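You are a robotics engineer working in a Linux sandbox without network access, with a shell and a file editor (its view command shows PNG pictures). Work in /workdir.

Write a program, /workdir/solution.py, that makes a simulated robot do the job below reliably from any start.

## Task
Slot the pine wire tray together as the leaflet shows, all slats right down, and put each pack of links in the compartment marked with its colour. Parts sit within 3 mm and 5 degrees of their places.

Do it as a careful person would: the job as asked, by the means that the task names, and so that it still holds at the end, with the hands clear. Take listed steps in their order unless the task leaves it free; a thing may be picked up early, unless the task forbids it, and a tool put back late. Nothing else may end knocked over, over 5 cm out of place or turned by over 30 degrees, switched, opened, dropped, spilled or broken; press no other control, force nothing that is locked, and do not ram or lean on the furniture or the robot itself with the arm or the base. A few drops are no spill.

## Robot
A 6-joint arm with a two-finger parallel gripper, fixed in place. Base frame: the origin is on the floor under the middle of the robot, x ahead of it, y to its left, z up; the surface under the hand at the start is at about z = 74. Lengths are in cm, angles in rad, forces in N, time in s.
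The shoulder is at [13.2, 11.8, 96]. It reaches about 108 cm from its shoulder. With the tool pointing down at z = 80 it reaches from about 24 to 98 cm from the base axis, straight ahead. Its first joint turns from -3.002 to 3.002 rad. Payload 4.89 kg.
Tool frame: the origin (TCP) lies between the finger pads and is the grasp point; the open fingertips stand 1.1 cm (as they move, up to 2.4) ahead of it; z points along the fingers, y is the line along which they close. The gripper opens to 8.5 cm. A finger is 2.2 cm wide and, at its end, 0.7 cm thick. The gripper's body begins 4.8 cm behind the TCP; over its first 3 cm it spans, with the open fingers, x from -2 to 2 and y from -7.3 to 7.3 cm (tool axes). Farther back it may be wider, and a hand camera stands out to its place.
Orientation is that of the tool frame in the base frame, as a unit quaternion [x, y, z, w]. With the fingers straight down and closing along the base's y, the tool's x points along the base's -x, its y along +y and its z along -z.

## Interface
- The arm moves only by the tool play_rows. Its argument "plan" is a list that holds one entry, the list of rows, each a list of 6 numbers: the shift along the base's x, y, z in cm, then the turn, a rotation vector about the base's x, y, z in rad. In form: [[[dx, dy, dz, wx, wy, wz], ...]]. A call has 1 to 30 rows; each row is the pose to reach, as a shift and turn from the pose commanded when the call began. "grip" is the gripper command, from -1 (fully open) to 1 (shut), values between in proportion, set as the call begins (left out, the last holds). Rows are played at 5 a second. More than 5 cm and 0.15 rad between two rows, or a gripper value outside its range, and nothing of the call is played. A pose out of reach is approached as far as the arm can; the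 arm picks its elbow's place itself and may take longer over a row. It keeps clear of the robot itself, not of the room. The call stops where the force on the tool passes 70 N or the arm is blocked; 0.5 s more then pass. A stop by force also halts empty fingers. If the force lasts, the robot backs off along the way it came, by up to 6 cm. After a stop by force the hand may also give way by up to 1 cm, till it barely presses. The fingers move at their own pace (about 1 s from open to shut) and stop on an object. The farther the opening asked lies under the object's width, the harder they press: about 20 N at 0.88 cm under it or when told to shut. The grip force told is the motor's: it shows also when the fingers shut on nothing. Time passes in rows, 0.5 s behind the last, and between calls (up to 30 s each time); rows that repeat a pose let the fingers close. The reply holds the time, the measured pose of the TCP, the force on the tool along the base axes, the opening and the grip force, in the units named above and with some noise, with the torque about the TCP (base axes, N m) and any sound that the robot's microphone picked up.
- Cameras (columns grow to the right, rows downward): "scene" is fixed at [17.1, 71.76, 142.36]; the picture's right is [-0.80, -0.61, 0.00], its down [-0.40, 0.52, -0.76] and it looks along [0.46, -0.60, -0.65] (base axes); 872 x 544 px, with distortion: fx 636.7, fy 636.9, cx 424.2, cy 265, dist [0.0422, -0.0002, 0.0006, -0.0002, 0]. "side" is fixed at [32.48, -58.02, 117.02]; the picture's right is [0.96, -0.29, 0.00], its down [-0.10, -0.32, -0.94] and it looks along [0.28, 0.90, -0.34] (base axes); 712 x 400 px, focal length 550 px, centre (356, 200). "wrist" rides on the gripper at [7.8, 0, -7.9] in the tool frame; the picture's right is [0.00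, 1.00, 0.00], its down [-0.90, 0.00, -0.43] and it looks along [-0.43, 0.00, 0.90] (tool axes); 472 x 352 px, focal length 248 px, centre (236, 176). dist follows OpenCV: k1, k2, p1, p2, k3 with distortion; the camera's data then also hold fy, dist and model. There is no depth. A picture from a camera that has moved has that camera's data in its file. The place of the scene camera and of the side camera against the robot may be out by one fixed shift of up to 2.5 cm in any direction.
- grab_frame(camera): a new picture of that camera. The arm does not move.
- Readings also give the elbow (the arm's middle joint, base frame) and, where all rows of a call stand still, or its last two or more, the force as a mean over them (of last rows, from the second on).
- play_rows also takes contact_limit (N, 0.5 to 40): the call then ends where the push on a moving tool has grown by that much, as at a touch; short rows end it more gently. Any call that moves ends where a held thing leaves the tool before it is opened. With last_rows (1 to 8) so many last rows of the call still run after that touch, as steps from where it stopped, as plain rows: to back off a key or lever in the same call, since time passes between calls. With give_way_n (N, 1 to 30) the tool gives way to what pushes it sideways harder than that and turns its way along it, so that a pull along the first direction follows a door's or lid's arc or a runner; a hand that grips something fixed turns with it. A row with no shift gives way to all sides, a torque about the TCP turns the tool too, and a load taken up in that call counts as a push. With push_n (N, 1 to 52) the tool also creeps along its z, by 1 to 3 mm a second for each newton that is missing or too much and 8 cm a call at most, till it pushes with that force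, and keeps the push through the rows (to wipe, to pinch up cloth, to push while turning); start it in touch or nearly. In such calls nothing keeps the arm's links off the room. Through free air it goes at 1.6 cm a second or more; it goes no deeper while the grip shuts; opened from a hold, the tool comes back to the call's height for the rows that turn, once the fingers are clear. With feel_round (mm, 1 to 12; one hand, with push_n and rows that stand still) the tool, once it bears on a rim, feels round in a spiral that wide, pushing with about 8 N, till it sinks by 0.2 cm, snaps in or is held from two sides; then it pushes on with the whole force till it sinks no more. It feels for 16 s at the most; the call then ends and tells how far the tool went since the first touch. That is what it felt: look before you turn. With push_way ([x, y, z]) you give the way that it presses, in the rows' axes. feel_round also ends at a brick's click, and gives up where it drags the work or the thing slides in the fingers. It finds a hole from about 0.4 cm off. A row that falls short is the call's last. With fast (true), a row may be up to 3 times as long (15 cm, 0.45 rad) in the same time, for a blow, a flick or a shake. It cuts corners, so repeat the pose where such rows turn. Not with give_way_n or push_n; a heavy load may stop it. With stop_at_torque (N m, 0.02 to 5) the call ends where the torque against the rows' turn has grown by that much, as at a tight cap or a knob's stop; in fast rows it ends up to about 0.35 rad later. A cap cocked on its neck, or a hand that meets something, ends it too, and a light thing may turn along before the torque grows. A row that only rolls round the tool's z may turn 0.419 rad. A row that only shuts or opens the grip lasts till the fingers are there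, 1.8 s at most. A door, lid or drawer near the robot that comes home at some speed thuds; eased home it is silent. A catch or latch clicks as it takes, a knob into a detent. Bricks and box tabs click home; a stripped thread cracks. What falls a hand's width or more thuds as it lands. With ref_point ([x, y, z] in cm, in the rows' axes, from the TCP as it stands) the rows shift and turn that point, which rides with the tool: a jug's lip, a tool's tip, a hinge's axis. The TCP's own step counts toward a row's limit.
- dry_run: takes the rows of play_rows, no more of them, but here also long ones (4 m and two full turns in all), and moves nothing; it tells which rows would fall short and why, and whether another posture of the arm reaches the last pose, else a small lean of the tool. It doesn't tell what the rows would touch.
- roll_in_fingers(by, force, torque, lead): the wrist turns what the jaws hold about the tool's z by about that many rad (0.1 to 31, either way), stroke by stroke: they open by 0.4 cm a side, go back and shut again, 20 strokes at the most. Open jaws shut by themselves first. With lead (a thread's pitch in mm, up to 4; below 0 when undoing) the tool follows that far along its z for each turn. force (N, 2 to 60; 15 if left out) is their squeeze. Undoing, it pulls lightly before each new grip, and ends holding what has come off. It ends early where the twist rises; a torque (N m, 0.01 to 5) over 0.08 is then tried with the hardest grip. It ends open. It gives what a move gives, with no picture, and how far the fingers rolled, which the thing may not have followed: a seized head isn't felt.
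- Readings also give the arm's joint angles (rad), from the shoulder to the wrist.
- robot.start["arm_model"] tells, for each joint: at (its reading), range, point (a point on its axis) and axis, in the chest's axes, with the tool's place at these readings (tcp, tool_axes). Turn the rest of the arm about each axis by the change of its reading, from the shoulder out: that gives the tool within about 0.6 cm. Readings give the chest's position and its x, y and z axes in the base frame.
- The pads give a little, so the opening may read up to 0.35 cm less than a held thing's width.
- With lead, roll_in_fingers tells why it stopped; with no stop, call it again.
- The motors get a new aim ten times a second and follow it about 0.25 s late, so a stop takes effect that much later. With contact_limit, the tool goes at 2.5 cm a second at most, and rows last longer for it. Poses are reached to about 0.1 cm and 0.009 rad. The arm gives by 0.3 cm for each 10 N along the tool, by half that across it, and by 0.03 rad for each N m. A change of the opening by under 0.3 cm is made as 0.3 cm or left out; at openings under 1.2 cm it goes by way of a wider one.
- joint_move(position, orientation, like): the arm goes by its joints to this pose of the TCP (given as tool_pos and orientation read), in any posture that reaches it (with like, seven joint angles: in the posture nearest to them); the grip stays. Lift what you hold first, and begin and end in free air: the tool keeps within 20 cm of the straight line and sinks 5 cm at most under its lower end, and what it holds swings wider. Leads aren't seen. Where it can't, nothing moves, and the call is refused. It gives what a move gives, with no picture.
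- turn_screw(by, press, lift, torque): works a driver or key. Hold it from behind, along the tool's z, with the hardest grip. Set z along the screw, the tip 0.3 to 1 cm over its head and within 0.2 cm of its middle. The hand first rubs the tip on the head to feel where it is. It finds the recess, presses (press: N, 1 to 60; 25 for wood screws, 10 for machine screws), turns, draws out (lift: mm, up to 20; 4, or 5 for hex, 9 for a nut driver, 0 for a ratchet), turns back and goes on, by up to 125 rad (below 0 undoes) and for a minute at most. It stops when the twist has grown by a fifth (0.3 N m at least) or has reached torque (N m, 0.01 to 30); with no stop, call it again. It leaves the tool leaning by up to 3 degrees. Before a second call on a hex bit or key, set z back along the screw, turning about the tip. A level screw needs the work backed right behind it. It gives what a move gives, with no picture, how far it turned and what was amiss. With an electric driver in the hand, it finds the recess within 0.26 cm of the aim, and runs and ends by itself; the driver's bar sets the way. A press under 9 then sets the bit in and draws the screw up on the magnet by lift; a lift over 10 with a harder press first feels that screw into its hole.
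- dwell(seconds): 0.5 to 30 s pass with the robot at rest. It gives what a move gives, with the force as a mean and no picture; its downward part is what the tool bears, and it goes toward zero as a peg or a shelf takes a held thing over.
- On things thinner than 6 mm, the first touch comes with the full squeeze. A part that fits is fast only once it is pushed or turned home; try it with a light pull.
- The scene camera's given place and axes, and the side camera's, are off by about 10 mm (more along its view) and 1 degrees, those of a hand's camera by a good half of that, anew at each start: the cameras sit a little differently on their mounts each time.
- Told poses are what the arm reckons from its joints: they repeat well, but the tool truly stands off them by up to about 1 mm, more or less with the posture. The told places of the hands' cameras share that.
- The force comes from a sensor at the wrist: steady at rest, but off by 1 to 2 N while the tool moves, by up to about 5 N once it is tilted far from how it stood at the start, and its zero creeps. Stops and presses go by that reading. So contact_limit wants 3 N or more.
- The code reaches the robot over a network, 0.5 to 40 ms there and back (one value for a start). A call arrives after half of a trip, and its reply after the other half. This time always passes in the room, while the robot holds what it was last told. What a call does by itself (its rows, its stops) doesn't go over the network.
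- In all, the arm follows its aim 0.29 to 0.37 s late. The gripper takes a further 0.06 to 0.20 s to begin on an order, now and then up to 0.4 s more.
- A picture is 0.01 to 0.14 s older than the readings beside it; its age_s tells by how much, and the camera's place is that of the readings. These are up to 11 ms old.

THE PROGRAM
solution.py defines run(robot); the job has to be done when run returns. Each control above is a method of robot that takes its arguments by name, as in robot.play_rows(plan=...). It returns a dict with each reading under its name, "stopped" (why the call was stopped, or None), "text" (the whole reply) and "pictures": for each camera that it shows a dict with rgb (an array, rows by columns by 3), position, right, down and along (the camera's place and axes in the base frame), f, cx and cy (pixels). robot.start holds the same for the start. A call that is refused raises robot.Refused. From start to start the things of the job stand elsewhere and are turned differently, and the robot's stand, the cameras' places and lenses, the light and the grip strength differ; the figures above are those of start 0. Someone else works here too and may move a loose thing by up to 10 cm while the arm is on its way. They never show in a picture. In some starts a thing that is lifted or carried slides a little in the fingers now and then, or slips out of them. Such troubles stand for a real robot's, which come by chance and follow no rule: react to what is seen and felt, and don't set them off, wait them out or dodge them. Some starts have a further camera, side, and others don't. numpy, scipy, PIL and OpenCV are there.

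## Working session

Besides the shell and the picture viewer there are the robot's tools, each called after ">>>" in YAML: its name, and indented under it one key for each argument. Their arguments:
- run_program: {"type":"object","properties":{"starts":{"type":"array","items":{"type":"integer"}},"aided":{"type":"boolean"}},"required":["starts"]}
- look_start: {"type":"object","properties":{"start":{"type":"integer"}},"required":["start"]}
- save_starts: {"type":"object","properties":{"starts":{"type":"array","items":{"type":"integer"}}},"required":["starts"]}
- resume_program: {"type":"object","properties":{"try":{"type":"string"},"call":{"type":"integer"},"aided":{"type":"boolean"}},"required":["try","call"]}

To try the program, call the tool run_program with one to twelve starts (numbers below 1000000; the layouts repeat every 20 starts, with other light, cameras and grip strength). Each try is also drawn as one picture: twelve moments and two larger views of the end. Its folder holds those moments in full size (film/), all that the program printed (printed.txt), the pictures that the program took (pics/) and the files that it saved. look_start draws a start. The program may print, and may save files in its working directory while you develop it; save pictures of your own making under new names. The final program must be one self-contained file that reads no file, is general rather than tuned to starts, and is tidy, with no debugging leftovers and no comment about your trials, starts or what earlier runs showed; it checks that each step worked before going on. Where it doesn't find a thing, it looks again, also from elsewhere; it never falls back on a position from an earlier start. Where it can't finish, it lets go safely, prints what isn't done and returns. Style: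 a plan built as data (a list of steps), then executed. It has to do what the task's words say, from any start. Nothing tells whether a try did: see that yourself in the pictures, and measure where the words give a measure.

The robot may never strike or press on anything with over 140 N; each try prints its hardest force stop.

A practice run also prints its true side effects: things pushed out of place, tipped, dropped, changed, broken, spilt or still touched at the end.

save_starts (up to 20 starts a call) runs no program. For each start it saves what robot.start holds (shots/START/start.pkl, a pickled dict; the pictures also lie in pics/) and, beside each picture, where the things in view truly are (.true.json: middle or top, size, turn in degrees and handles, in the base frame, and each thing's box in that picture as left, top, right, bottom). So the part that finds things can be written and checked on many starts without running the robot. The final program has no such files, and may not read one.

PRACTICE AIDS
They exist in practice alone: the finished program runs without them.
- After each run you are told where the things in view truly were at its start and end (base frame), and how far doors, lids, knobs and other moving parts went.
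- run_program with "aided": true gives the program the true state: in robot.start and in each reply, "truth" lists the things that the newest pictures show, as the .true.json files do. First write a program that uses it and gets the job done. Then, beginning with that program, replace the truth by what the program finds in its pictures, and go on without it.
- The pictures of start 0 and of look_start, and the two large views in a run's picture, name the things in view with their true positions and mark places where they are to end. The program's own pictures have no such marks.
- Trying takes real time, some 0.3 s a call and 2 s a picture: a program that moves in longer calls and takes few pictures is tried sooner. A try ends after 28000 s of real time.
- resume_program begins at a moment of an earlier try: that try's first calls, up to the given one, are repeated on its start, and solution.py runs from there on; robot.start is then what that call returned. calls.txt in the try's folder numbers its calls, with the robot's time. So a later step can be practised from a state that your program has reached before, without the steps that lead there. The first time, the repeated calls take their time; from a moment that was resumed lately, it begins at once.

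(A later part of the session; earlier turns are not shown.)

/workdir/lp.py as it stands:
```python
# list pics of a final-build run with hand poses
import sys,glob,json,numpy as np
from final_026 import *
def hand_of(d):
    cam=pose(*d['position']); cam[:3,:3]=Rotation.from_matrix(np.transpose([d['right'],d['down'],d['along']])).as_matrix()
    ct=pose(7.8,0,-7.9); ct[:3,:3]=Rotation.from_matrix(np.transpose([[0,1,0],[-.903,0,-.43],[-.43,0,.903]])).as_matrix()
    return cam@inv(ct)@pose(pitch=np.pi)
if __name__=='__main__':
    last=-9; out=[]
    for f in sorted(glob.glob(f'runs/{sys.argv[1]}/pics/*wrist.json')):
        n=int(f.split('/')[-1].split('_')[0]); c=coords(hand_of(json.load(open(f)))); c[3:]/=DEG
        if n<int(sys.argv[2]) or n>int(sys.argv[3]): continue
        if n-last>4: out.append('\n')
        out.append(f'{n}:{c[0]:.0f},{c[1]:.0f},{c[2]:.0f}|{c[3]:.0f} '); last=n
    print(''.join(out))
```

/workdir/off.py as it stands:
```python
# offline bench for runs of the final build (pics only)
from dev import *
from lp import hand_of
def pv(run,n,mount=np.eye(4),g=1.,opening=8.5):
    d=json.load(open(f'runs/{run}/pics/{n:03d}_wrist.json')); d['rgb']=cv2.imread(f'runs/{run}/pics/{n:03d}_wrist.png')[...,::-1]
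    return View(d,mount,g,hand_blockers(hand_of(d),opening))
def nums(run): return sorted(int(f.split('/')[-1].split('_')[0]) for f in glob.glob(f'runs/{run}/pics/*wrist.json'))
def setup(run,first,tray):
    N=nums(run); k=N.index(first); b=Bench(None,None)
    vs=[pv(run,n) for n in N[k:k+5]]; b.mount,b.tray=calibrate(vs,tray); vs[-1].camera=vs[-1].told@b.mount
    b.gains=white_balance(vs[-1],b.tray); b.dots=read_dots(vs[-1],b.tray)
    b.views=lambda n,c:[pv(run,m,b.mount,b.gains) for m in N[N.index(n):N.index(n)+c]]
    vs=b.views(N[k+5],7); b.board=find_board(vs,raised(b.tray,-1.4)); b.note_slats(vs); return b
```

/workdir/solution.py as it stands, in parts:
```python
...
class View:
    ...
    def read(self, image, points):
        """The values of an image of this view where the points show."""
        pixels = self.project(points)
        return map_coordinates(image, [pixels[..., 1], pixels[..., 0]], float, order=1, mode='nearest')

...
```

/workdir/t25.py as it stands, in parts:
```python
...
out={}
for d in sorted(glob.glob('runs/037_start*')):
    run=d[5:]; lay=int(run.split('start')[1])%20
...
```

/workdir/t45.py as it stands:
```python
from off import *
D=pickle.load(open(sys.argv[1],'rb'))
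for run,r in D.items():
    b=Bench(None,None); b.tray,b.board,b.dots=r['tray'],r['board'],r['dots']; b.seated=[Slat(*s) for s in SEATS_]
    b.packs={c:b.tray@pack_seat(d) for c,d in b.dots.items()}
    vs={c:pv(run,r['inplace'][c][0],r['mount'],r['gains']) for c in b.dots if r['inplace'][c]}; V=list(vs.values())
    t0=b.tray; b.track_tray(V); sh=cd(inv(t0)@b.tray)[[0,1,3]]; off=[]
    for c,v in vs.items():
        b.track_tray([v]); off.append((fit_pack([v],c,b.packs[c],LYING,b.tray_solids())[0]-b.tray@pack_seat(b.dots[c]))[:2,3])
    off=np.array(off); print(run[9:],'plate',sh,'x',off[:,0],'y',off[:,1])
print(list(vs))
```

>>> run_program:
  starts: [2301,2323,2344,2367,2388,2410,2432,2455,2476,2497,2509,2539]

```text
start 2301: the program ran to its end; ended at 880 s after 459 calls; force stops 0; side effects: none; picture: runs/049_start2301/film.png
truly, at the start (base frame, cm): long notched slat middle [69.5, 41.0, 77.9], turned 0.0 degrees; long notched slat middle [69.5, 45.5, 77.9], turned 0.0 degrees; long notched slat middle [69.5, 50.0, 77.9], turned 0.0 degrees; short notched slat middle [69.5, 3.0, 77.5], turned -90.0 degrees; short notched slat middle [69.5, -1.0, 77.5], turned -90.0 degrees; short notched slat middle [69.5, -5.0, 77.5], turned -90.0 degrees; short notched slat middle [69.5, -9.0, 77.5], turned -90.0 degrees; red link pack middle [57.5, 18.5, 76.1], turned 0.0 degrees; blue link pack middle [53.1, 34.8, 76.1], turned 55.0 degrees; black link pack middle [51.3, 22.0, 75.1], turned 83.0 degrees; green link pack middle [57.5, 8.5, 76.1], turned 0.0 degrees; white link pack middle [57.5, 28.5, 76.1], turned 0.0 degrees; yellow link pack middle [57.5, 13.5, 76.1], turned 0.0 degrees
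truly, at the end (base frame, cm): long notched slat middle [80.6, 21.1, 78.5], turned 90.0 degrees; long notched slat middle [73.0, 21.1, 78.5], turned 90.0 degrees; long notched slat middle [65.4, 21.1, 78.5], turned 90.0 degrees; short notched slat middle [73.0, 32.5, 78.9], turned -90.0 degrees; short notched slat middle [73.0, 9.7, 78.9], turned -90.0 degrees; short notched slat middle [73.0, 24.9, 78.9], turned -90.0 degrees; short notched slat middle [73.0, 17.3, 78.9], turned -90.0 degrees; red link pack middle [76.8, 28.7, 77.5], turned 90.0 degrees; blue link pack middle [76.9, 21.1, 77.5], turned 89.0 degrees; black link pack middle [76.9, 13.5, 77.5], turned 90.0 degrees; green link pack middle [69.4, 28.6, 77.5], turned -89.0 degrees; white link pack middle [69.2, 21.1, 77.5], turned -90.0 degrees; yellow link pack middle [69.3, 13.4, 77.5], turned -90.0 degrees; tray kit board middle [69.5, 21.0, 75.3], turned -90.0 degrees; grooved pine floor middle [73.0, 21.0, 75.7], turned -90.0 degrees
put its pack in the far right compartment: the black pack is not where it was
The tray is slotted together and stocked.

start 2323: the program ran to its end; ended at 829 s after 437 calls; force stops 0; side effects: none; picture: runs/049_start2323/film.png
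truly, at the start (base frame, cm): long notched slat middle [69.5, 41.0, 77.9], turned 0.0 degrees; long notched slat middle [69.5, 45.5, 77.9], turned 0.0 degrees; long notched slat middle [69.5, 50.0, 77.9], turned 0.0 degrees; short notched slat middle [69.5, 3.0, 77.5], turned -90.0 degrees; short notched slat middle [69.5, -1.0, 77.5], turned -90.0 degrees; short notched slat middle [69.5, -5.0, 77.5], turned -90.0 degrees; short notched slat middle [69.5, -9.0, 77.5], turned -90.0 degrees; red link pack middle [57.5, 18.5, 76.1], turned 0.0 degrees; blue link pack middle [51.4, 33.9, 75.7], turned 154.0 degrees; black link pack middle [57.5, 23.5, 76.1], turned 0.0 degrees; green link pack middle [57.5, 8.5, 76.1], turned 0.0 degrees; white link pack middle [57.5, 28.5, 76.1], turned 0.0 degrees; yellow link pack middle [57.5, 13.5, 76.1], turned 0.0 degrees; tray kit board middle [69.5, 21.0, 75.3], turned -90.0 degrees; grooved pine floor middle [73.0, 21.0, 75.7], turned -90.0 degrees
truly, at the end (base frame, cm): long notched slat middle [80.7, 21.1, 78.5], turned -90.0 degrees; long notched slat middle [73.1, 21.0, 78.5], turned 90.0 degrees; long notched slat middle [65.5, 20.9, 78.5], turned -90.0 degrees; short notched slat middle [73.1, 32.4, 78.9], turned -90.0 degrees; short notched slat middle [73.2, 9.6, 78.9], turned -90.0 degrees; short notched slat middle [73.1, 24.8, 78.9], turned -90.0 degrees; short notched slat middle [73.1, 17.2, 78.9], turned -90.0 degrees; red link pack middle [77.0, 28.7, 77.5], turned -89.0 degrees; blue link pack middle [77.0, 21.0, 77.5], turned 91.0 degrees; black link pack middle [77.0, 13.4, 77.5], turned -89.0 degrees; green link pack middle [69.3, 28.5, 77.5], turned -89.0 degrees; white link pack middle [69.3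, 20.8, 77.5], turned -89.0 degrees; yellow link pack middle [69.4, 13.4, 77.5], turned -89.0 degrees; tray kit board middle [69.5, 21.0, 75.3], turned -90.0 degrees; grooved pine floor middle [73.1, 21.0, 75.7], turned -90.0 degrees
put its pack in the far middle compartment: a move was cut short (stopped in row 5: the held thing left the tool; the commanded pose is now the measured one)
The tray is slotted together and stocked.

start 2344: the program ran to its end; ended at 874 s after 442 calls; force stops 0; side effects: none; picture: runs/049_start2344/film.png
truly, at the start (base frame, cm): long notched slat middle [69.5, 41.0, 77.9], turned 0.0 degrees; long notched slat middle [69.5, 45.5, 77.9], turned 0.0 degrees; long notched slat middle [69.5, 50.0, 77.9], turned 0.0 degrees; short notched slat middle [69.5, 3.0, 77.5], turned -90.0 degrees; short notched slat middle [69.5, -1.0, 77.5], turned -90.0 degrees; short notched slat middle [69.5, -5.0, 77.5], turned -90.0 degrees; short notched slat middle [69.5, -9.0, 77.5], turned -90.0 degrees; red link pack middle [57.5, 18.5, 76.1], turned 0.0 degrees; blue link pack middle [57.5, 33.5, 76.1], turned 0.0 degrees; black link pack middle [50.5, 26.4, 75.1], turned -86.0 degrees; green link pack middle [57.5, 8.5, 76.1], turned 0.0 degrees; white link pack middle [57.5, 28.5, 76.1], turned 0.0 degrees; yellow link pack middle [57.5, 13.5, 76.1], turned 0.0 degrees
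truly, at the end (base frame, cm): long notched slat middle [80.7, 21.0, 78.5], turned -90.0 degrees; long notched slat middle [73.1, 21.0, 78.5], turned -90.0 degrees; long notched slat middle [65.5, 21.0, 78.5], turned 90.0 degrees; short notched slat middle [73.1, 32.4, 78.9], turned -90.0 degrees; short notched slat middle [73.1, 9.6, 78.9], turned -90.0 degrees; short notched slat middle [73.1, 24.8, 78.9], turned -90.0 degrees; short notched slat middle [73.1, 17.2, 78.9], turned -90.0 degrees; red link pack middle [76.9, 28.7, 77.5], turned 90.0 degrees; blue link pack middle [76.8, 21.0, 77.5], turned 90.0 degrees; black link pack middle [76.9, 13.4, 77.5], turned 90.0 degrees; green link pack middle [69.3, 28.6, 77.5], turned -90.0 degrees; white link pack middle [69.3, 21.0, 77.5], turned 90.0 degrees; yellow link pack middle [69.3, 13.4, 77.5], turned -90.0 degrees; tray kit board middle [69.5, 21.0, 75.3], turned -90.0 degrees; grooved pine floor middle [73.1, 21.0, 75.7], turned -90.0 degrees
The tray is slotted together and stocked.

start 2367: the program ran to its end; ended at 1227 s after 606 calls; force stops 0; side effects: none; picture: runs/049_start2367/film.png
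truly, at the start (base frame, cm): long notched slat middle [69.5, 46.0, 77.9], turned 0.0 degrees; long notched slat middle [69.5, 50.5, 77.9], turned 0.0 degrees; long notched slat middle [69.5, 55.0, 77.9], turned 0.0 degrees; short notched slat middle [69.5, 8.0, 77.5], turned -90.0 degrees; short notched slat middle [69.5, 4.0, 77.5], turned -90.0 degrees; short notched slat middle [69.5, 0.0, 77.5], turned -90.0 degrees; short notched slat middle [69.5, -4.0, 77.5], turned -90.0 degrees; red link pack middle [57.5, 23.5, 76.1], turned 0.0 degrees; blue link pack middle [51.3, 40.5, 75.7], turned -151.0 degrees; black link pack middle [57.5, 28.5, 76.1], turned 0.0 degrees; green link pack middle [52.3, 14.0, 75.9], turned -163.0 degrees; white link pack middle [57.5, 33.5, 76.1], turned 0.0 degrees; yellow link pack middle [50.0, 20.1, 75.1], turned 89.0 degrees
truly, at the end (base frame, cm): long notched slat middle [80.7, 26.1, 78.5], turned 90.0 degrees; long notched slat middle [73.1, 26.1, 78.5], turned -90.0 degrees; long notched slat middle [65.5, 26.1, 78.5], turned -90.0 degrees; short notched slat middle [73.1, 37.5, 78.9], turned -90.0 degrees; short notched slat middle [73.1, 14.7, 78.9], turned -90.0 degrees; short notched slat middle [73.1, 29.9, 78.9], turned -90.0 degrees; short notched slat middle [73.1, 22.3, 78.9], turned -90.0 degrees; red link pack middle [77.0, 33.7, 77.5], turned 90.0 degrees; blue link pack middle [76.9, 26.1, 77.5], turned -90.0 degrees; black link pack middle [76.9, 18.6, 77.5], turned -90.0 degrees; green link pack middle [69.3, 33.7, 77.5], turned 91.0 degrees; white link pack middle [69.4, 26.2, 77.5], turned -90.0 degrees; yellow link pack middle [69.4, 18.5, 77.5], turned 91.0 degrees; tray kit board middle [69.5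, 26.0, 75.3], turned -90.0 degrees; grooved pine floor middle [73.0, 26.0, 75.7], turned -90.0 degrees
slot in the near long slat: a move was cut short (stopped in row 5: the held thing left the tool; the commanded pose is now the measured one)
slot in the near long slat: a move was cut short (stopped in row 3: the held thing left the tool; the commanded pose is now the measured one)
put its pack in the far right compartment: the black pack has moved
The tray is slotted together and stocked.

start 2388: the program ran to its end; ended at 823 s after 423 calls; force stops 0; side effects: none; picture: runs/049_start2388/film.png
truly, at the start (base frame, cm): long notched slat middle [84.5, 46.0, 77.9], turned 0.0 degrees; long notched slat middle [84.5, 50.5, 77.9], turned 0.0 degrees; long notched slat middle [84.5, 55.0, 77.9], turned 0.0 degrees; short notched slat middle [84.5, 8.0, 77.5], turned -90.0 degrees; short notched slat middle [84.5, 4.0, 77.5], turned -90.0 degrees; short notched slat middle [84.5, 0.0, 77.5], turned -90.0 degrees; short notched slat middle [84.5, -4.0, 77.5], turned -90.0 degrees; red link pack middle [72.5, 23.5, 76.1], turned 0.0 degrees; blue link pack middle [70.5, 41.1, 76.1], turned 75.0 degrees; black link pack middle [72.5, 28.5, 76.1], turned 0.0 degrees; green link pack middle [72.5, 13.5, 76.1], turned 0.0 degrees; white link pack middle [72.5, 33.5, 76.1], turned 0.0 degrees; yellow link pack middle [65.1, 20.3, 75.1], turned -106.0 degrees
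truly, at the end (base frame, cm): long notched slat middle [95.7, 26.0, 78.5], turned 90.0 degrees; long notched slat middle [88.1, 26.0, 78.5], turned -90.0 degrees; long notched slat middle [80.5, 26.1, 78.5], turned -90.0 degrees; short notched slat middle [88.1, 37.4, 78.9], turned -90.0 degrees; short notched slat middle [88.1, 14.6, 78.9], turned -90.0 degrees; short notched slat middle [88.1, 29.8, 78.9], turned -90.0 degrees; short notched slat middle [88.1, 22.2, 78.9], turned -90.0 degrees; red link pack middle [92.0, 33.6, 77.5], turned 88.0 degrees; blue link pack middle [91.9, 26.1, 77.5], turned 90.0 degrees; black link pack middle [92.0, 18.4, 77.5], turned 90.0 degrees; green link pack middle [84.3, 33.7, 77.5], turned 90.0 degrees; white link pack middle [84.3, 26.0, 77.5], turned 90.0 degrees; yellow link pack middle [84.4, 18.5, 77.5], turned -90.0 degrees; tray kit board middle [84.5, 26.0, 75.3], turned -90.0 degrees; grooved pine floor middle [88.1, 26.0, 75.7], turned -90.0 degrees
The tray is slotted together and stocked.

start 2410: the program ran to its end; ended at 933 s after 479 calls; force stops 0; side effects: none; picture: runs/049_start2410/film.png
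truly, at the start (base frame, cm): long notched slat middle [69.5, 41.0, 77.9], turned 0.0 degrees; long notched slat middle [69.5, 45.5, 77.9], turned 0.0 degrees; long notched slat middle [69.5, 50.0, 77.9], turned 0.0 degrees; short notched slat middle [69.5, 3.0, 77.5], turned -90.0 degrees; short notched slat middle [69.5, -1.0, 77.5], turned -90.0 degrees; short notched slat middle [69.5, -5.0, 77.5], turned -90.0 degrees; short notched slat middle [69.5, -9.0, 77.5], turned -90.0 degrees; red link pack middle [57.5, 18.5, 76.1], turned 0.0 degrees; blue link pack middle [50.2, 36.0, 75.1], turned -86.0 degrees; black link pack middle [57.5, 23.5, 76.1], turned 0.0 degrees; green link pack middle [56.0, 7.0, 76.1], turned -19.0 degrees; white link pack middle [53.8, 28.8, 76.1], turned -27.0 degrees; yellow link pack middle [57.5, 13.5, 76.1], turned 0.0 degrees; tray kit board middle [69.5, 21.0, 75.3], turned -90.0 degrees; grooved pine floor middle [73.0, 21.0, 75.7], turned -90.0 degrees
truly, at the end (base frame, cm): long notched slat middle [80.6, 21.0, 78.5], turned 90.0 degrees; long notched slat middle [73.0, 21.0, 78.5], turned 90.0 degrees; long notched slat middle [65.5, 21.0, 78.5], turned -90.0 degrees; short notched slat middle [73.1, 32.4, 78.9], turned -90.0 degrees; short notched slat middle [73.1, 9.6, 78.9], turned -90.0 degrees; short notched slat middle [73.1, 24.8, 78.9], turned -90.0 degrees; short notched slat middle [73.1, 17.2, 78.9], turned 90.0 degrees; red link pack middle [76.8, 28.5, 77.5], turned -90.0 degrees; blue link pack middle [76.9, 21.0, 77.5], turned -90.0 degrees; black link pack middle [77.1, 13.4, 77.5], turned 90.0 degrees; green link pack middle [69.3, 28.6, 77.5], turned -90.0 degrees; white link pack middle [69.3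, 20.9, 77.5], turned -90.0 degrees; yellow link pack middle [69.2, 13.4, 77.5], turned -90.0 degrees; tray kit board middle [69.5, 21.0, 75.3], turned -90.0 degrees; grooved pine floor middle [73.0, 21.0, 75.7], turned -90.0 degrees
slot in the right inner short slat: a move was cut short (stopped in row 20: the held thing left the tool; the commanded pose is now the measured one)
The tray is slotted together and stocked.

start 2432: the program ran to its end; ended at 1027 s after 563 calls; force stops 0; side effects: none; picture: runs/049_start2432/film.png
truly, at the start (base frame, cm): long notched slat middle [79.5, 41.0, 77.9], turned 0.0 degrees; long notched slat middle [79.5, 45.5, 77.9], turned 0.0 degrees; long notched slat middle [79.5, 50.0, 77.9], turned 0.0 degrees; short notched slat middle [79.5, 3.0, 77.5], turned -90.0 degrees; short notched slat middle [79.5, -1.0, 77.5], turned -90.0 degrees; short notched slat middle [79.5, -5.0, 77.5], turned -90.0 degrees; short notched slat middle [79.5, -9.0, 77.5], turned -90.0 degrees; red link pack middle [67.5, 18.5, 76.1], turned 0.0 degrees; blue link pack middle [61.2, 35.2, 75.1], turned 100.0 degrees; black link pack middle [61.0, 25.0, 75.1], turned -84.0 degrees; green link pack middle [67.5, 8.5, 76.1], turned 0.0 degrees; white link pack middle [67.5, 28.5, 76.1], turned 0.0 degrees; yellow link pack middle [67.5, 13.5, 76.1], turned 0.0 degrees
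truly, at the end (base frame, cm): long notched slat middle [90.6, 21.1, 78.5], turned 90.0 degrees; long notched slat middle [83.1, 21.1, 78.5], turned -90.0 degrees; long notched slat middle [75.5, 21.1, 78.5], turned 90.0 degrees; short notched slat middle [83.1, 32.5, 78.9], turned -90.0 degrees; short notched slat middle [83.1, 9.7, 78.9], turned -90.0 degrees; short notched slat middle [83.1, 24.9, 78.9], turned -90.0 degrees; short notched slat middle [83.1, 17.2, 78.9], turned -90.0 degrees; red link pack middle [86.9, 28.7, 77.5], turned 90.0 degrees; blue link pack middle [86.8, 21.1, 77.5], turned 90.0 degrees; black link pack middle [86.9, 13.5, 77.5], turned -90.0 degrees; green link pack middle [79.2, 28.6, 77.5], turned -90.0 degrees; white link pack middle [79.3, 21.0, 77.5], turned -90.0 degrees; yellow link pack middle [79.3, 13.4, 77.5], turned -90.0 degrees; tray kit board middle [79.5, 21.0, 75.3], turned -90.0 degrees; grooved pine floor middle [83.0, 21.0, 75.7], turned -90.0 degrees; wire tray leaflet middle [107.7, 7.4, 87.3], turned -89.0 degrees
slot in the far long slat: a move was cut short (stopped in row 5: the held thing left the tool; the commanded pose is now the measured one)
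put its pack in the near right compartment: the yellow pack has moved
The tray is slotted together and stocked.

start 2455: the program ran to its end; ended at 1284 s after 656 calls; force stops 0; side effects: none; picture: runs/049_start2455/film.png
truly, at the start (base frame, cm): long notched slat middle [64.5, 31.0, 77.9], turned 0.0 degrees; long notched slat middle [64.5, 35.5, 77.9], turned 0.0 degrees; long notched slat middle [64.5, 40.0, 77.9], turned 0.0 degrees; short notched slat middle [64.5, -7.0, 77.5], turned -90.0 degrees; short notched slat middle [64.5, -11.0, 77.5], turned -90.0 degrees; short notched slat middle [64.5, -15.0, 77.5], turned -90.0 degrees; short notched slat middle [64.5, -19.0, 77.5], turned -90.0 degrees; red link pack middle [52.5, 8.5, 76.1], turned 0.0 degrees; blue link pack middle [46.4, 26.4, 75.7], turned 45.0 degrees; black link pack middle [52.5, 13.5, 76.1], turned 0.0 degrees; green link pack middle [52.5, -1.5, 76.1], turned 0.0 degrees; white link pack middle [45.8, 18.2, 75.1], turned 107.0 degrees; yellow link pack middle [52.5, 3.5, 76.1], turned 0.0 degrees; tray kit board middle [64.5, 11.0, 75.3], turned -90.0 degrees
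truly, at the end (base frame, cm): long notched slat middle [75.6, 11.7, 78.5], turned 90.0 degrees; long notched slat middle [68.0, 11.7, 78.5], turned -90.0 degrees; long notched slat middle [60.4, 11.7, 78.5], turned -90.0 degrees; short notched slat middle [68.0, 23.1, 78.9], turned -90.0 degrees; short notched slat middle [68.0, 0.3, 78.9], turned -90.0 degrees; short notched slat middle [68.0, 15.5, 78.9], turned -90.0 degrees; short notched slat middle [68.0, 7.9, 78.9], turned -90.0 degrees; red link pack middle [72.0, 19.3, 77.5], turned 90.0 degrees; blue link pack middle [71.9, 11.7, 77.5], turned -89.0 degrees; black link pack middle [71.9, 4.1, 77.5], turned -90.0 degrees; green link pack middle [64.3, 19.3, 77.5], turned -90.0 degrees; white link pack middle [64.2, 11.6, 77.5], turned 90.0 degrees; yellow link pack middle [64.4, 4.2, 77.5], turned -90.0 degrees; tray kit board middle [64.5, 11.6, 75.3], turned -90.0 degrees; grooved pine floor middle [68.0, 11.6, 75.7], turned -90.0 degrees
slot in the far long slat: a move was cut short (stopped in row 5: the held thing left the tool; the commanded pose is now the measured one)
slot in the right inner short slat: a move was cut short (stopped in row 17: the held thing left the tool; the commanded pose is now the measured one)
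slot in the right inner short slat: a move was cut short (stopped in row 5: the force on the tool changed by as much as was asked; the commanded pose now lies on the row's line, as far along as the tool got)
slot in the right inner short slat: a move was cut short (stopped in row 5: the force on the tool changed by as much as was asked; the commanded pose now lies on the row's line, as far along as the tool got)
slot in the right inner short slat: the fingers did not close on it as they should
slot in the right inner short slat: the short slat has slid in the fingers
put its pack in the far middle compartment: a move was cut short (stopped in row 5: the held thing left the tool; the commanded pose is now the measured one)
The tray is slotted together and stocked.

start 2476: the program ran to its end; ended at 839 s after 452 calls; force stops 0; side effects: none; picture: runs/049_start2476/film.png
truly, at the start (base frame, cm): long notched slat middle [84.5, 41.0, 77.9], turned 0.0 degrees; long notched slat middle [84.5, 45.5, 77.9], turned 0.0 degrees; long notched slat middle [84.5, 50.0, 77.9], turned 0.0 degrees; short notched slat middle [84.5, 3.0, 77.5], turned -90.0 degrees; short notched slat middle [84.5, -1.0, 77.5], turned -90.0 degrees; short notched slat middle [84.5, -5.0, 77.5], turned -90.0 degrees; short notched slat middle [84.5, -9.0, 77.5], turned -90.0 degrees; red link pack middle [72.5, 18.5, 76.1], turned 0.0 degrees; blue link pack middle [68.1, 33.0, 76.1], turned -177.0 degrees; black link pack middle [72.5, 23.5, 76.1], turned 0.0 degrees; green link pack middle [72.5, 8.5, 76.1], turned 0.0 degrees; white link pack middle [72.5, 28.5, 76.1], turned 0.0 degrees; yellow link pack middle [66.8, 13.3, 75.8], turned -25.0 degrees
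truly, at the end (base frame, cm): long notched slat middle [95.7, 21.0, 78.5], turned 90.0 degrees; long notched slat middle [88.1, 21.0, 78.5], turned 90.0 degrees; long notched slat middle [80.5, 21.0, 78.5], turned -90.0 degrees; short notched slat middle [88.1, 32.4, 78.9], turned -90.0 degrees; short notched slat middle [88.1, 9.6, 78.9], turned -90.0 degrees; short notched slat middle [88.1, 24.8, 78.9], turned -90.0 degrees; short notched slat middle [88.1, 17.2, 78.9], turned -90.0 degrees; red link pack middle [91.9, 28.6, 77.5], turned 90.0 degrees; blue link pack middle [91.9, 21.0, 77.5], turned -90.0 degrees; black link pack middle [91.9, 13.4, 77.5], turned -90.0 degrees; green link pack middle [84.4, 28.6, 77.5], turned -90.0 degrees; white link pack middle [84.3, 21.0, 77.5], turned -90.0 degrees; yellow link pack middle [84.3, 13.4, 77.5], turned -90.0 degrees; tray kit board middle [84.5, 21.0, 75.3], turned -90.0 degrees; grooved pine floor middle [88.0, 21.0, 75.7], turned -90.0 degrees
slot in the left end short slat: a move was cut short (stopped in row 5: the held thing left the tool; the commanded pose is now the measured one)
The tray is slotted together and stocked.

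start 2497: the program ran to its end; ended at 820 s after 432 calls; force stops 0; side effects: none; picture: runs/049_start2497/film.png
truly, at the start (base frame, cm): long notched slat middle [64.5, 36.0, 77.9], turned 0.0 degrees; long notched slat middle [64.5, 40.5, 77.9], turned 0.0 degrees; long notched slat middle [64.5, 45.0, 77.9], turned 0.0 degrees; short notched slat middle [64.5, -2.0, 77.5], turned -90.0 degrees; short notched slat middle [64.5, -6.0, 77.5], turned -90.0 degrees; short notched slat middle [64.5, -10.0, 77.5], turned -90.0 degrees; short notched slat middle [64.5, -14.0, 77.5], turned -90.0 degrees; red link pack middle [52.5, 13.5, 76.1], turned 0.0 degrees; blue link pack middle [52.5, 28.5, 76.1], turned 0.0 degrees; black link pack middle [45.8, 21.9, 75.1], turned 110.0 degrees; green link pack middle [52.5, 3.5, 76.1], turned 0.0 degrees; white link pack middle [52.5, 23.5, 76.1], turned 0.0 degrees; yellow link pack middle [52.5, 8.5, 76.1], turned 0.0 degrees
truly, at the end (base frame, cm): long notched slat middle [75.7, 16.0, 78.5], turned -90.0 degrees; long notched slat middle [68.1, 16.0, 78.5], turned 90.0 degrees; long notched slat middle [60.5, 16.0, 78.5], turned -90.0 degrees; short notched slat middle [68.1, 27.4, 78.9], turned -90.0 degrees; short notched slat middle [68.1, 4.6, 78.9], turned -90.0 degrees; short notched slat middle [68.1, 19.8, 78.9], turned -90.0 degrees; short notched slat middle [68.1, 12.3, 78.9], turned -90.0 degrees; red link pack middle [71.9, 23.6, 77.5], turned 90.0 degrees; blue link pack middle [71.9, 16.0, 77.5], turned -90.0 degrees; black link pack middle [71.9, 8.4, 77.5], turned 90.0 degrees; green link pack middle [64.3, 23.6, 77.5], turned -90.0 degrees; white link pack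 middle [64.2, 16.0, 77.5], turned -90.0 degrees; yellow link pack middle [64.3, 8.5, 77.5], turned -90.0 degrees; tray kit board middle [64.5, 16.0, 75.3], turned -90.0 degrees; grooved pine floor middle [68.0, 16.0, 75.7], turned -90.0 degrees
The tray is slotted together and stocked.

start 2509: the program ran to its end; ended at 853 s after 433 calls; force stops 0; side effects: none; picture: runs/049_start2509/film.png
truly, at the start (base frame, cm): long notched slat middle [69.5, 36.0, 77.9], turned 0.0 degrees; long notched slat middle [69.5, 40.5, 77.9], turned 0.0 degrees; long notched slat middle [69.5, 45.0, 77.9], turned 0.0 degrees; short notched slat middle [69.5, -2.0, 77.5], turned -90.0 degrees; short notched slat middle [69.5, -6.0, 77.5], turned -90.0 degrees; short notched slat middle [69.5, -10.0, 77.5], turned -90.0 degrees; short notched slat middle [69.5, -14.0, 77.5], turned -90.0 degrees; red link pack middle [57.5, 13.5, 76.1], turned 0.0 degrees; blue link pack middle [50.8, 28.8, 75.1], turned -75.0 degrees; black link pack middle [57.5, 18.5, 76.1], turned 0.0 degrees; green link pack middle [57.5, 3.5, 76.1], turned 0.0 degrees; white link pack middle [57.5, 23.5, 76.1], turned 0.0 degrees; yellow link pack middle [57.5, 8.5, 76.1], turned 0.0 degrees
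truly, at the end (base frame, cm): long notched slat middle [80.7, 16.1, 78.5], turned 90.0 degrees; long notched slat middle [73.1, 16.1, 78.5], turned -90.0 degrees; long notched slat middle [65.5, 16.1, 78.5], turned 90.0 degrees; short notched slat middle [73.1, 27.4, 78.9], turned -90.0 degrees; short notched slat middle [73.1, 4.6, 78.9], turned -90.0 degrees; short notched slat middle [73.1, 19.9, 78.9], turned -90.0 degrees; short notched slat middle [73.1, 12.3, 78.9], turned -90.0 degrees; red link pack middle [77.0, 23.7, 77.5], turned 90.0 degrees; blue link pack middle [76.9, 16.1, 77.5], turned 89.0 degrees; black link pack middle [77.0, 8.5, 77.5], turned -90.0 degrees; green link pack middle [69.4, 23.7, 77.5], turned 90.0 degrees; white link pack middle [69.3, 16.1, 77.5], turned -90.0 degrees; yellow link pack middle [69.4, 8.4, 77.5], turned 90.0 degrees; tray kit board middle [69.5, 16.0, 75.3], turned -90.0 degrees; grooved pine floor middle [73.0, 16.0, 75.7], turned -90.0 degrees
The tray is slotted together and stocked.

start 2539: the program ran to its end; ended at 894 s after 461 calls; force stops 0; side effects: none; picture: runs/049_start2539/film.png
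truly, at the start (base frame, cm): long notched slat middle [64.5, 36.0, 77.9], turned 0.0 degrees; long notched slat middle [64.5, 40.5, 77.9], turned 0.0 degrees; long notched slat middle [64.5, 45.0, 77.9], turned 0.0 degrees; short notched slat middle [64.5, -2.0, 77.5], turned -90.0 degrees; short notched slat middle [64.5, -6.0, 77.5], turned -90.0 degrees; short notched slat middle [64.5, -10.0, 77.5], turned -90.0 degrees; short notched slat middle [64.5, -14.0, 77.5], turned -90.0 degrees; red link pack middle [52.5, 13.5, 76.1], turned 0.0 degrees; blue link pack middle [51.2, 28.0, 76.1], turned 107.0 degrees; black link pack middle [46.8, 19.2, 75.8], turned -143.0 degrees; green link pack middle [52.7, 2.5, 76.1], turned -12.0 degrees; white link pack middle [45.0, 26.4, 75.1], turned 80.0 degrees; yellow link pack middle [52.5, 8.5, 76.1], turned 0.0 degrees; tray kit board middle [64.5, 16.0, 75.3], turned -90.0 degrees; grooved pine floor middle [68.0, 16.0, 75.7], turned -90.0 degrees
truly, at the end (base frame, cm): long notched slat middle [75.7, 16.1, 78.5], turned -90.0 degrees; long notched slat middle [68.2, 16.1, 78.5], turned -90.0 degrees; long notched slat middle [60.5, 16.0, 78.5], turned -90.0 degrees; short notched slat middle [68.2, 27.5, 78.9], turned -90.0 degrees; short notched slat middle [68.2, 4.7, 78.9], turned -90.0 degrees; short notched slat middle [68.2, 19.9, 78.9], turned -90.0 degrees; short notched slat middle [68.2, 12.3, 78.9], turned -90.0 degrees; red link pack middle [71.9, 23.7, 77.5], turned 90.0 degrees; blue link pack middle [72.0, 16.0, 77.5], turned 90.0 degrees; black link pack middle [72.1, 8.5, 77.5], turned 90.0 degrees; green link pack middle [64.4, 23.7, 77.5], turned -90.0 degrees; white link pack middle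 [64.3, 16.1, 77.5], turned 90.0 degrees; yellow link pack middle [64.4, 8.5, 77.5], turned -90.0 degrees; tray kit board middle [64.5, 16.0, 75.3], turned -90.0 degrees; grooved pine floor middle [68.1, 16.0, 75.7], turned -90.0 degrees
slot in the right end short slat: a move was cut short (stopped in row 6: the held thing left the tool; the commanded pose is now the measured one)
The tray is slotted together and stocked.
```

```bash
cd /workdir; sed -e "s/037_start/04[89]_start/; s/P37.pkl/P49.pkl/" t25.py > t44.py && python t44.py >/dev/null && python t45.py P49.pkl; python lp.py 049_start2455 40 560
```

```text
1537 plate [ 0.02  0.05 -0.01] x [0.04 0.   0.07 0.08 0.11 0.01] y [ 0.    0.09  0.05  0.04 -0.04  0.07]
1588 plate [ 0.05  0.06 -0.1 ] x [ 0.06 -0.02  0.04 -0.07  0.13  0.12] y [-0.13  0.02 -0.   -0.01 -0.04 -0.02]
1912 plate [ 0.16 -0.01  0.24] x [0.02 0.08 0.06 0.02 0.08 0.07] y [-0.01  0.05  0.1   0.04 -0.06  0.06]
2069 plate [0.17 0.06 0.12] x [-0.    0.12  0.08  0.07 -0.03 -0.06] y [ 0.04 -0.03  0.03 -0.01  0.02 -0.02]
2301 plate [ 0.01  0.06 -0.2 ] x [-0.02  0.07  0.13  0.02  0.07  0.02] y [ 0.02 -0.01 -0.06  0.03 -0.    0.02]
2323 plate [ 0.11  0.02 -0.  ] x [0.08 0.04 0.07 0.07 0.04 0.03] y [ 0.03  0.01 -0.04  0.02  0.01 -0.14]
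2344 plate [ 0.13 -0.03  0.01] x [ 0.02 -0.01 -0.07 -0.06  0.04  0.06] y [ 0.11 -0.03 -0.04  0.08  0.02  0.05]
2367 plate [ 0.07  0.07 -0.06] x [0.09 0.07 0.07 0.05 0.03 0.13] y [-0.02  0.02 -0.03  0.    0.1   0.05]
2388 plate [ 0.14 -0.04  0.19] x [ 0.06  0.08 -0.08  0.03  0.09  0.01] y [-0.01  0.06  0.06  0.08  0.03 -0.02]
2410 plate [ 0.06 -0.02  0.01] x [-0.06 -0.    0.07  0.05  0.24  0.03] y [-0.07  0.01 -0.03 -0.02  0.02 -0.09]
2432 plate [0.07 0.05 0.03] x [ 0.    0.03 -0.05 -0.05  0.04  0.05] y [ 0.02 -0.03 -0.04  0.06  0.04 -0.01]
2455 plate [0.04 0.62 0.03] x [ 0.16  0.1   0.06  0.05  0.11 -0.  ] y [ 0.05  0.08 -0.05 -0.02  0.   -0.06]
2476 plate [0.08 0.04 0.01] x [0.09 0.06 0.13 0.03 0.03 0.08] y [ 0.    0.01 -0.01 -0.04 -0.08 -0.04]
2497 plate [ 0.08  0.05 -0.02] x [ 0.    0.06  0.    0.04 -0.   -0.01] y [-0.02  0.1  -0.06  0.    0.01 -0.05]
2509 plate [0.08 0.01 0.17] x [0.11 0.1  0.16 0.08 0.09 0.05] y [-0.    0.01  0.05  0.04  0.06  0.05]
2539 plate [ 0.17  0.01 -0.  ] x [-0.03  0.05  0.1   0.08  0.1  -0.01] y [-0.01  0.06  0.06  0.01  0.    0.04]
['red', 'yellow', 'green', 'blue', 'black', 'white']

40:62,35,100|-0 43:64,31,89|-0 
56:72,15,100|0 58:65,7,100|0 60:62,-13,100|-0 63:50,-6,100|-0 65:50,11,100|-0 67:50,28,100|-0 70:62,35,100|-0 73:65,31,89|0 
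87:75,10,90|90 
92:75,10,82|90 
111:65,36,89|-0 
125:67,10,90|-90 129:67,10,82|-90 
143:65,40,89|0 
156:59,10,90|-90 160:59,10,82|-90 
176:65,-7,89|0 
187:65,22,89|0 191:65,22,86|0 
205:65,-11,88|0 
215:65,-1,89|0 219:65,-1,86|0 
232:65,-15,89|0 
243:65,14,89|0 247:65,14,86|0 
260:65,-19,88|0 
272:72,15,100|0 274:65,7,100|0 276:62,-13,100|0 278:50,-6,100|0 281:50,11,100|0 283:50,28,100|0 285:62,35,100|0 288:61,-17,97|0 290:72,-17,97|0 292:66,-8,97|0 294:72,1,97|0 296:61,1,97|0 
304:72,15,100|-0 306:65,7,100|-0 308:62,-13,100|-0 310:50,-6,100|-0 312:50,11,100|-0 314:50,28,100|-0 316:62,35,100|-0 319:61,-17,97|-0 321:72,-17,97|-0 323:66,-8,97|-0 325:72,1,97|0 327:61,1,97|0 
336:72,15,100|0 338:65,7,100|0 340:62,-13,100|0 342:50,-6,100|0 344:50,11,100|0 346:50,28,100|0 348:62,35,100|0 351:61,-17,97|0 353:72,-17,97|0 355:66,-8,97|0 357:72,1,97|0 359:61,1,97|0 
371:72,15,100|0 373:65,7,100|0 375:62,-13,100|0 377:50,-6,100|0 379:50,11,100|0 381:50,28,100|0 383:62,35,100|0 385:66,-7,89|0 
395:65,6,89|0 
404:72,16,100|0 406:65,8,100|0 408:62,-12,100|0 411:50,-5,100|0 413:50,12,100|0 415:50,29,100|0 417:62,36,100|0 419:67,34,88|0 
429:65,7,89|0 
434:65,7,86|0 
467:59,4,88|1 469:59,14,88|1 472:53,9,83|0 
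484:72,20,86|90 
493:72,12,88|-90 495:54,28,88|51 497:46,35,88|51 500:46,27,82|51 
516:59,20,88|0 518:58,30,88|0 521:53,24,83|-0 
529:72,16,100|-0 531:65,8,100|-0 533:62,-12,100|-0 535:50,-5,100|-0 537:50,12,100|-0 539:50,29,100|-0 542:62,36,100|-0 544:59,21,88|-1 546:59,31,88|-1 549:53,26,83|-1 
560:72,12,86|-90 
```

View /workdir/runs/049_start2455/film.png

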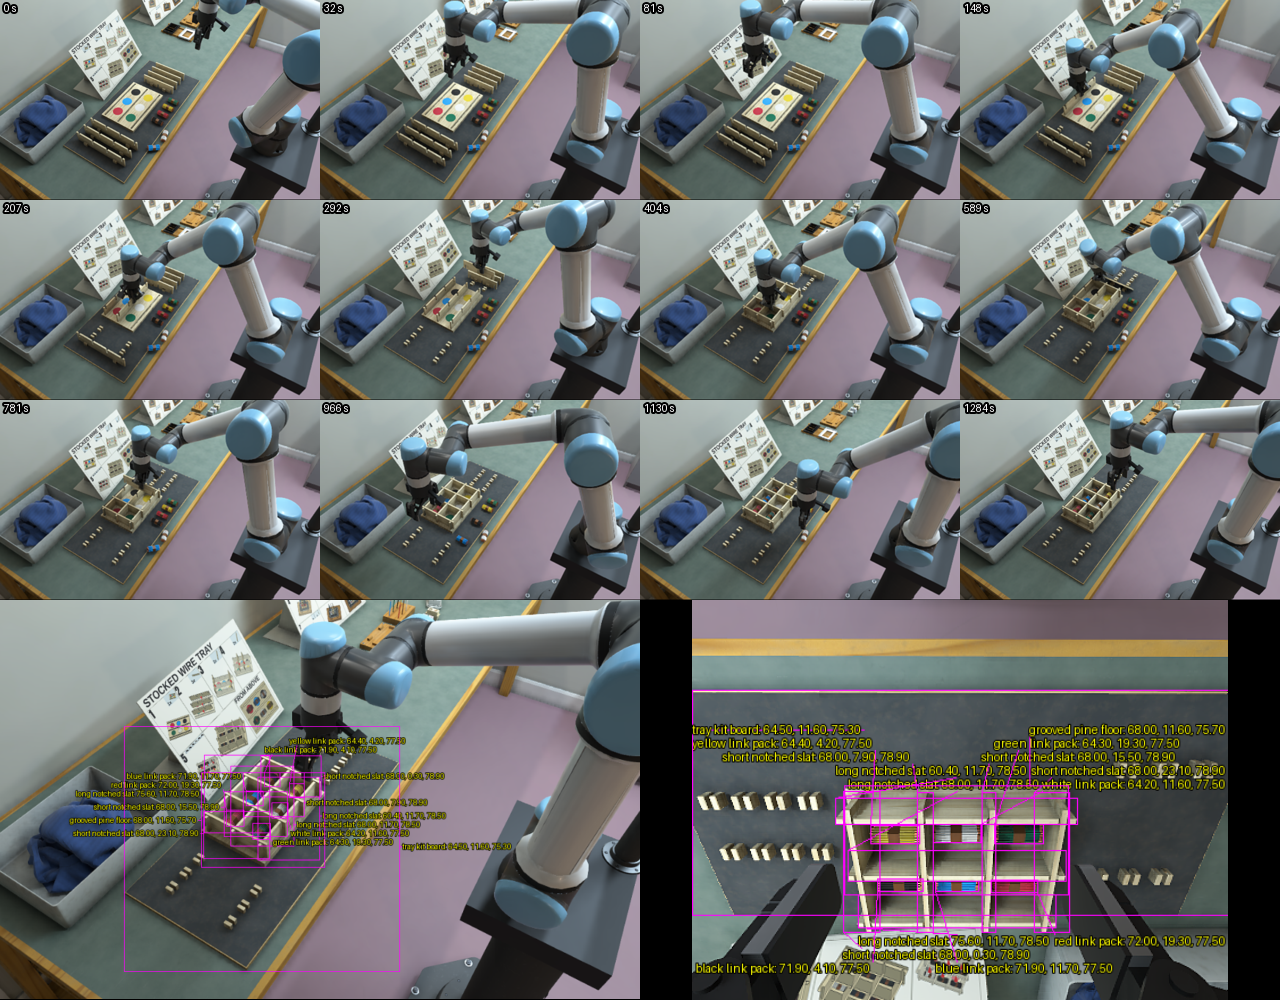

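```bash
cd /workdir && cmp solution.py runs/049_start2539/solution.py && echo "same as last run"; python -c "import ast;ast.parse(open('solution.py').read())"; grep -nE "truth|open\(|pickle|DROP|imwrite|imread|TODO|debug|trial" solution.py; grep -n "print(" solution.py; grep -nE "^(import|from) " solution.py; for p in 021 026 034 035 037 039 046 047; do for d in runs/${p}_start*; do grep -q "slotted together and stocked" $d/printed.txt || { echo "== $d"; cut -c1-130 $d/printed.txt | uniq | head -4; tail -1 $d/printed.txt | cut -c1-110; }; done; done
```

```text
same as last run
1681:            print(f'{step.what}: {setback}')
1694:        print('The tray is slotted together and stocked.')
1696:        print('Not done:', '; '.join(what for what in done if not done[what]))
8:from collections import namedtuple
9:from contextlib import suppress
10:from functools import cache, cached_property
11:from itertools import islice, product
13:import cv2
14:import numpy as np
15:from numpy.linalg import inv, norm
16:from scipy.ndimage import gaussian_filter, gaussian_filter1d, map_coordinates
17:from scipy.optimize import least_squares
18:from scipy.spatial.transform import Rotation
19:from scipy.stats.qmc import Halton
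== runs/021_start121
near middle: (row 4: the held thing left the tool; the commanded pose is no
near middle: (row 2: the force on the tool changed by as much as was asked;
near middle: the white pack is not where it was
Not done: near middle
sim t 1311.4 pics 186 real 2176
== runs/026_start499
put its pack in the far right compartment: the fingers did not close on it as they should
put its pack in the far right compartment: the black pack has moved
put its pack in the far right compartment: the black pack was not found
put its pack in the far right compartment: the black pack has moved
Not done: put its pack in the far right compartment
== runs/026_start562
slot in the left inner short slat: a move was cut short (stopped in row 5: the held thing left the tool; the commanded pose is now
slot in the right inner short slat: no short slat was found standing free
slot in the right inner short slat: a move fell short
slot in the right inner short slat: no edge of the board is in reach to raise the short slat at
Not done: slot in the right inner short slat; put its pack in the far left compartment; put its pack in the fa
== runs/035_start1079
put its pack in the far left compartment: a move was cut short (stopped in row 5: the held thing left the tool; the commanded pose
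put its pack in the far right compartment: the black pack is not where it was
put its pack in the far right compartment: the black pack was not found
put its pack in the far right compartment: the black pack is not where it was
Not done: put its pack in the far right compartment
== runs/039_start1537
slot in the left inner short slat: the short slat has slid in the fingers
slot in the right inner short slat: no short slat was found standing free
slot in the right inner short slat: a move was cut short (stopped in row 7: the force on the tool changed by as much as was asked;
slot in the right inner short slat: no short slat was found standing free
Not done: slot in the right inner short slat; press the left end short slat right down; press the right end sh
== runs/039_start1588
slot in the near long slat: the long slat did not go into its slot
slot in the near long slat: no long slat was found standing free
slot in the near long slat: a move was cut short (stopped in row 6: the held thing left the tool; the commanded pose is now the me
slot in the near long slat: the fingers did not close on it as they should
Not done: slot in the near long slat; slot in the left end short slat; slot in the right end short slat; slot 
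```

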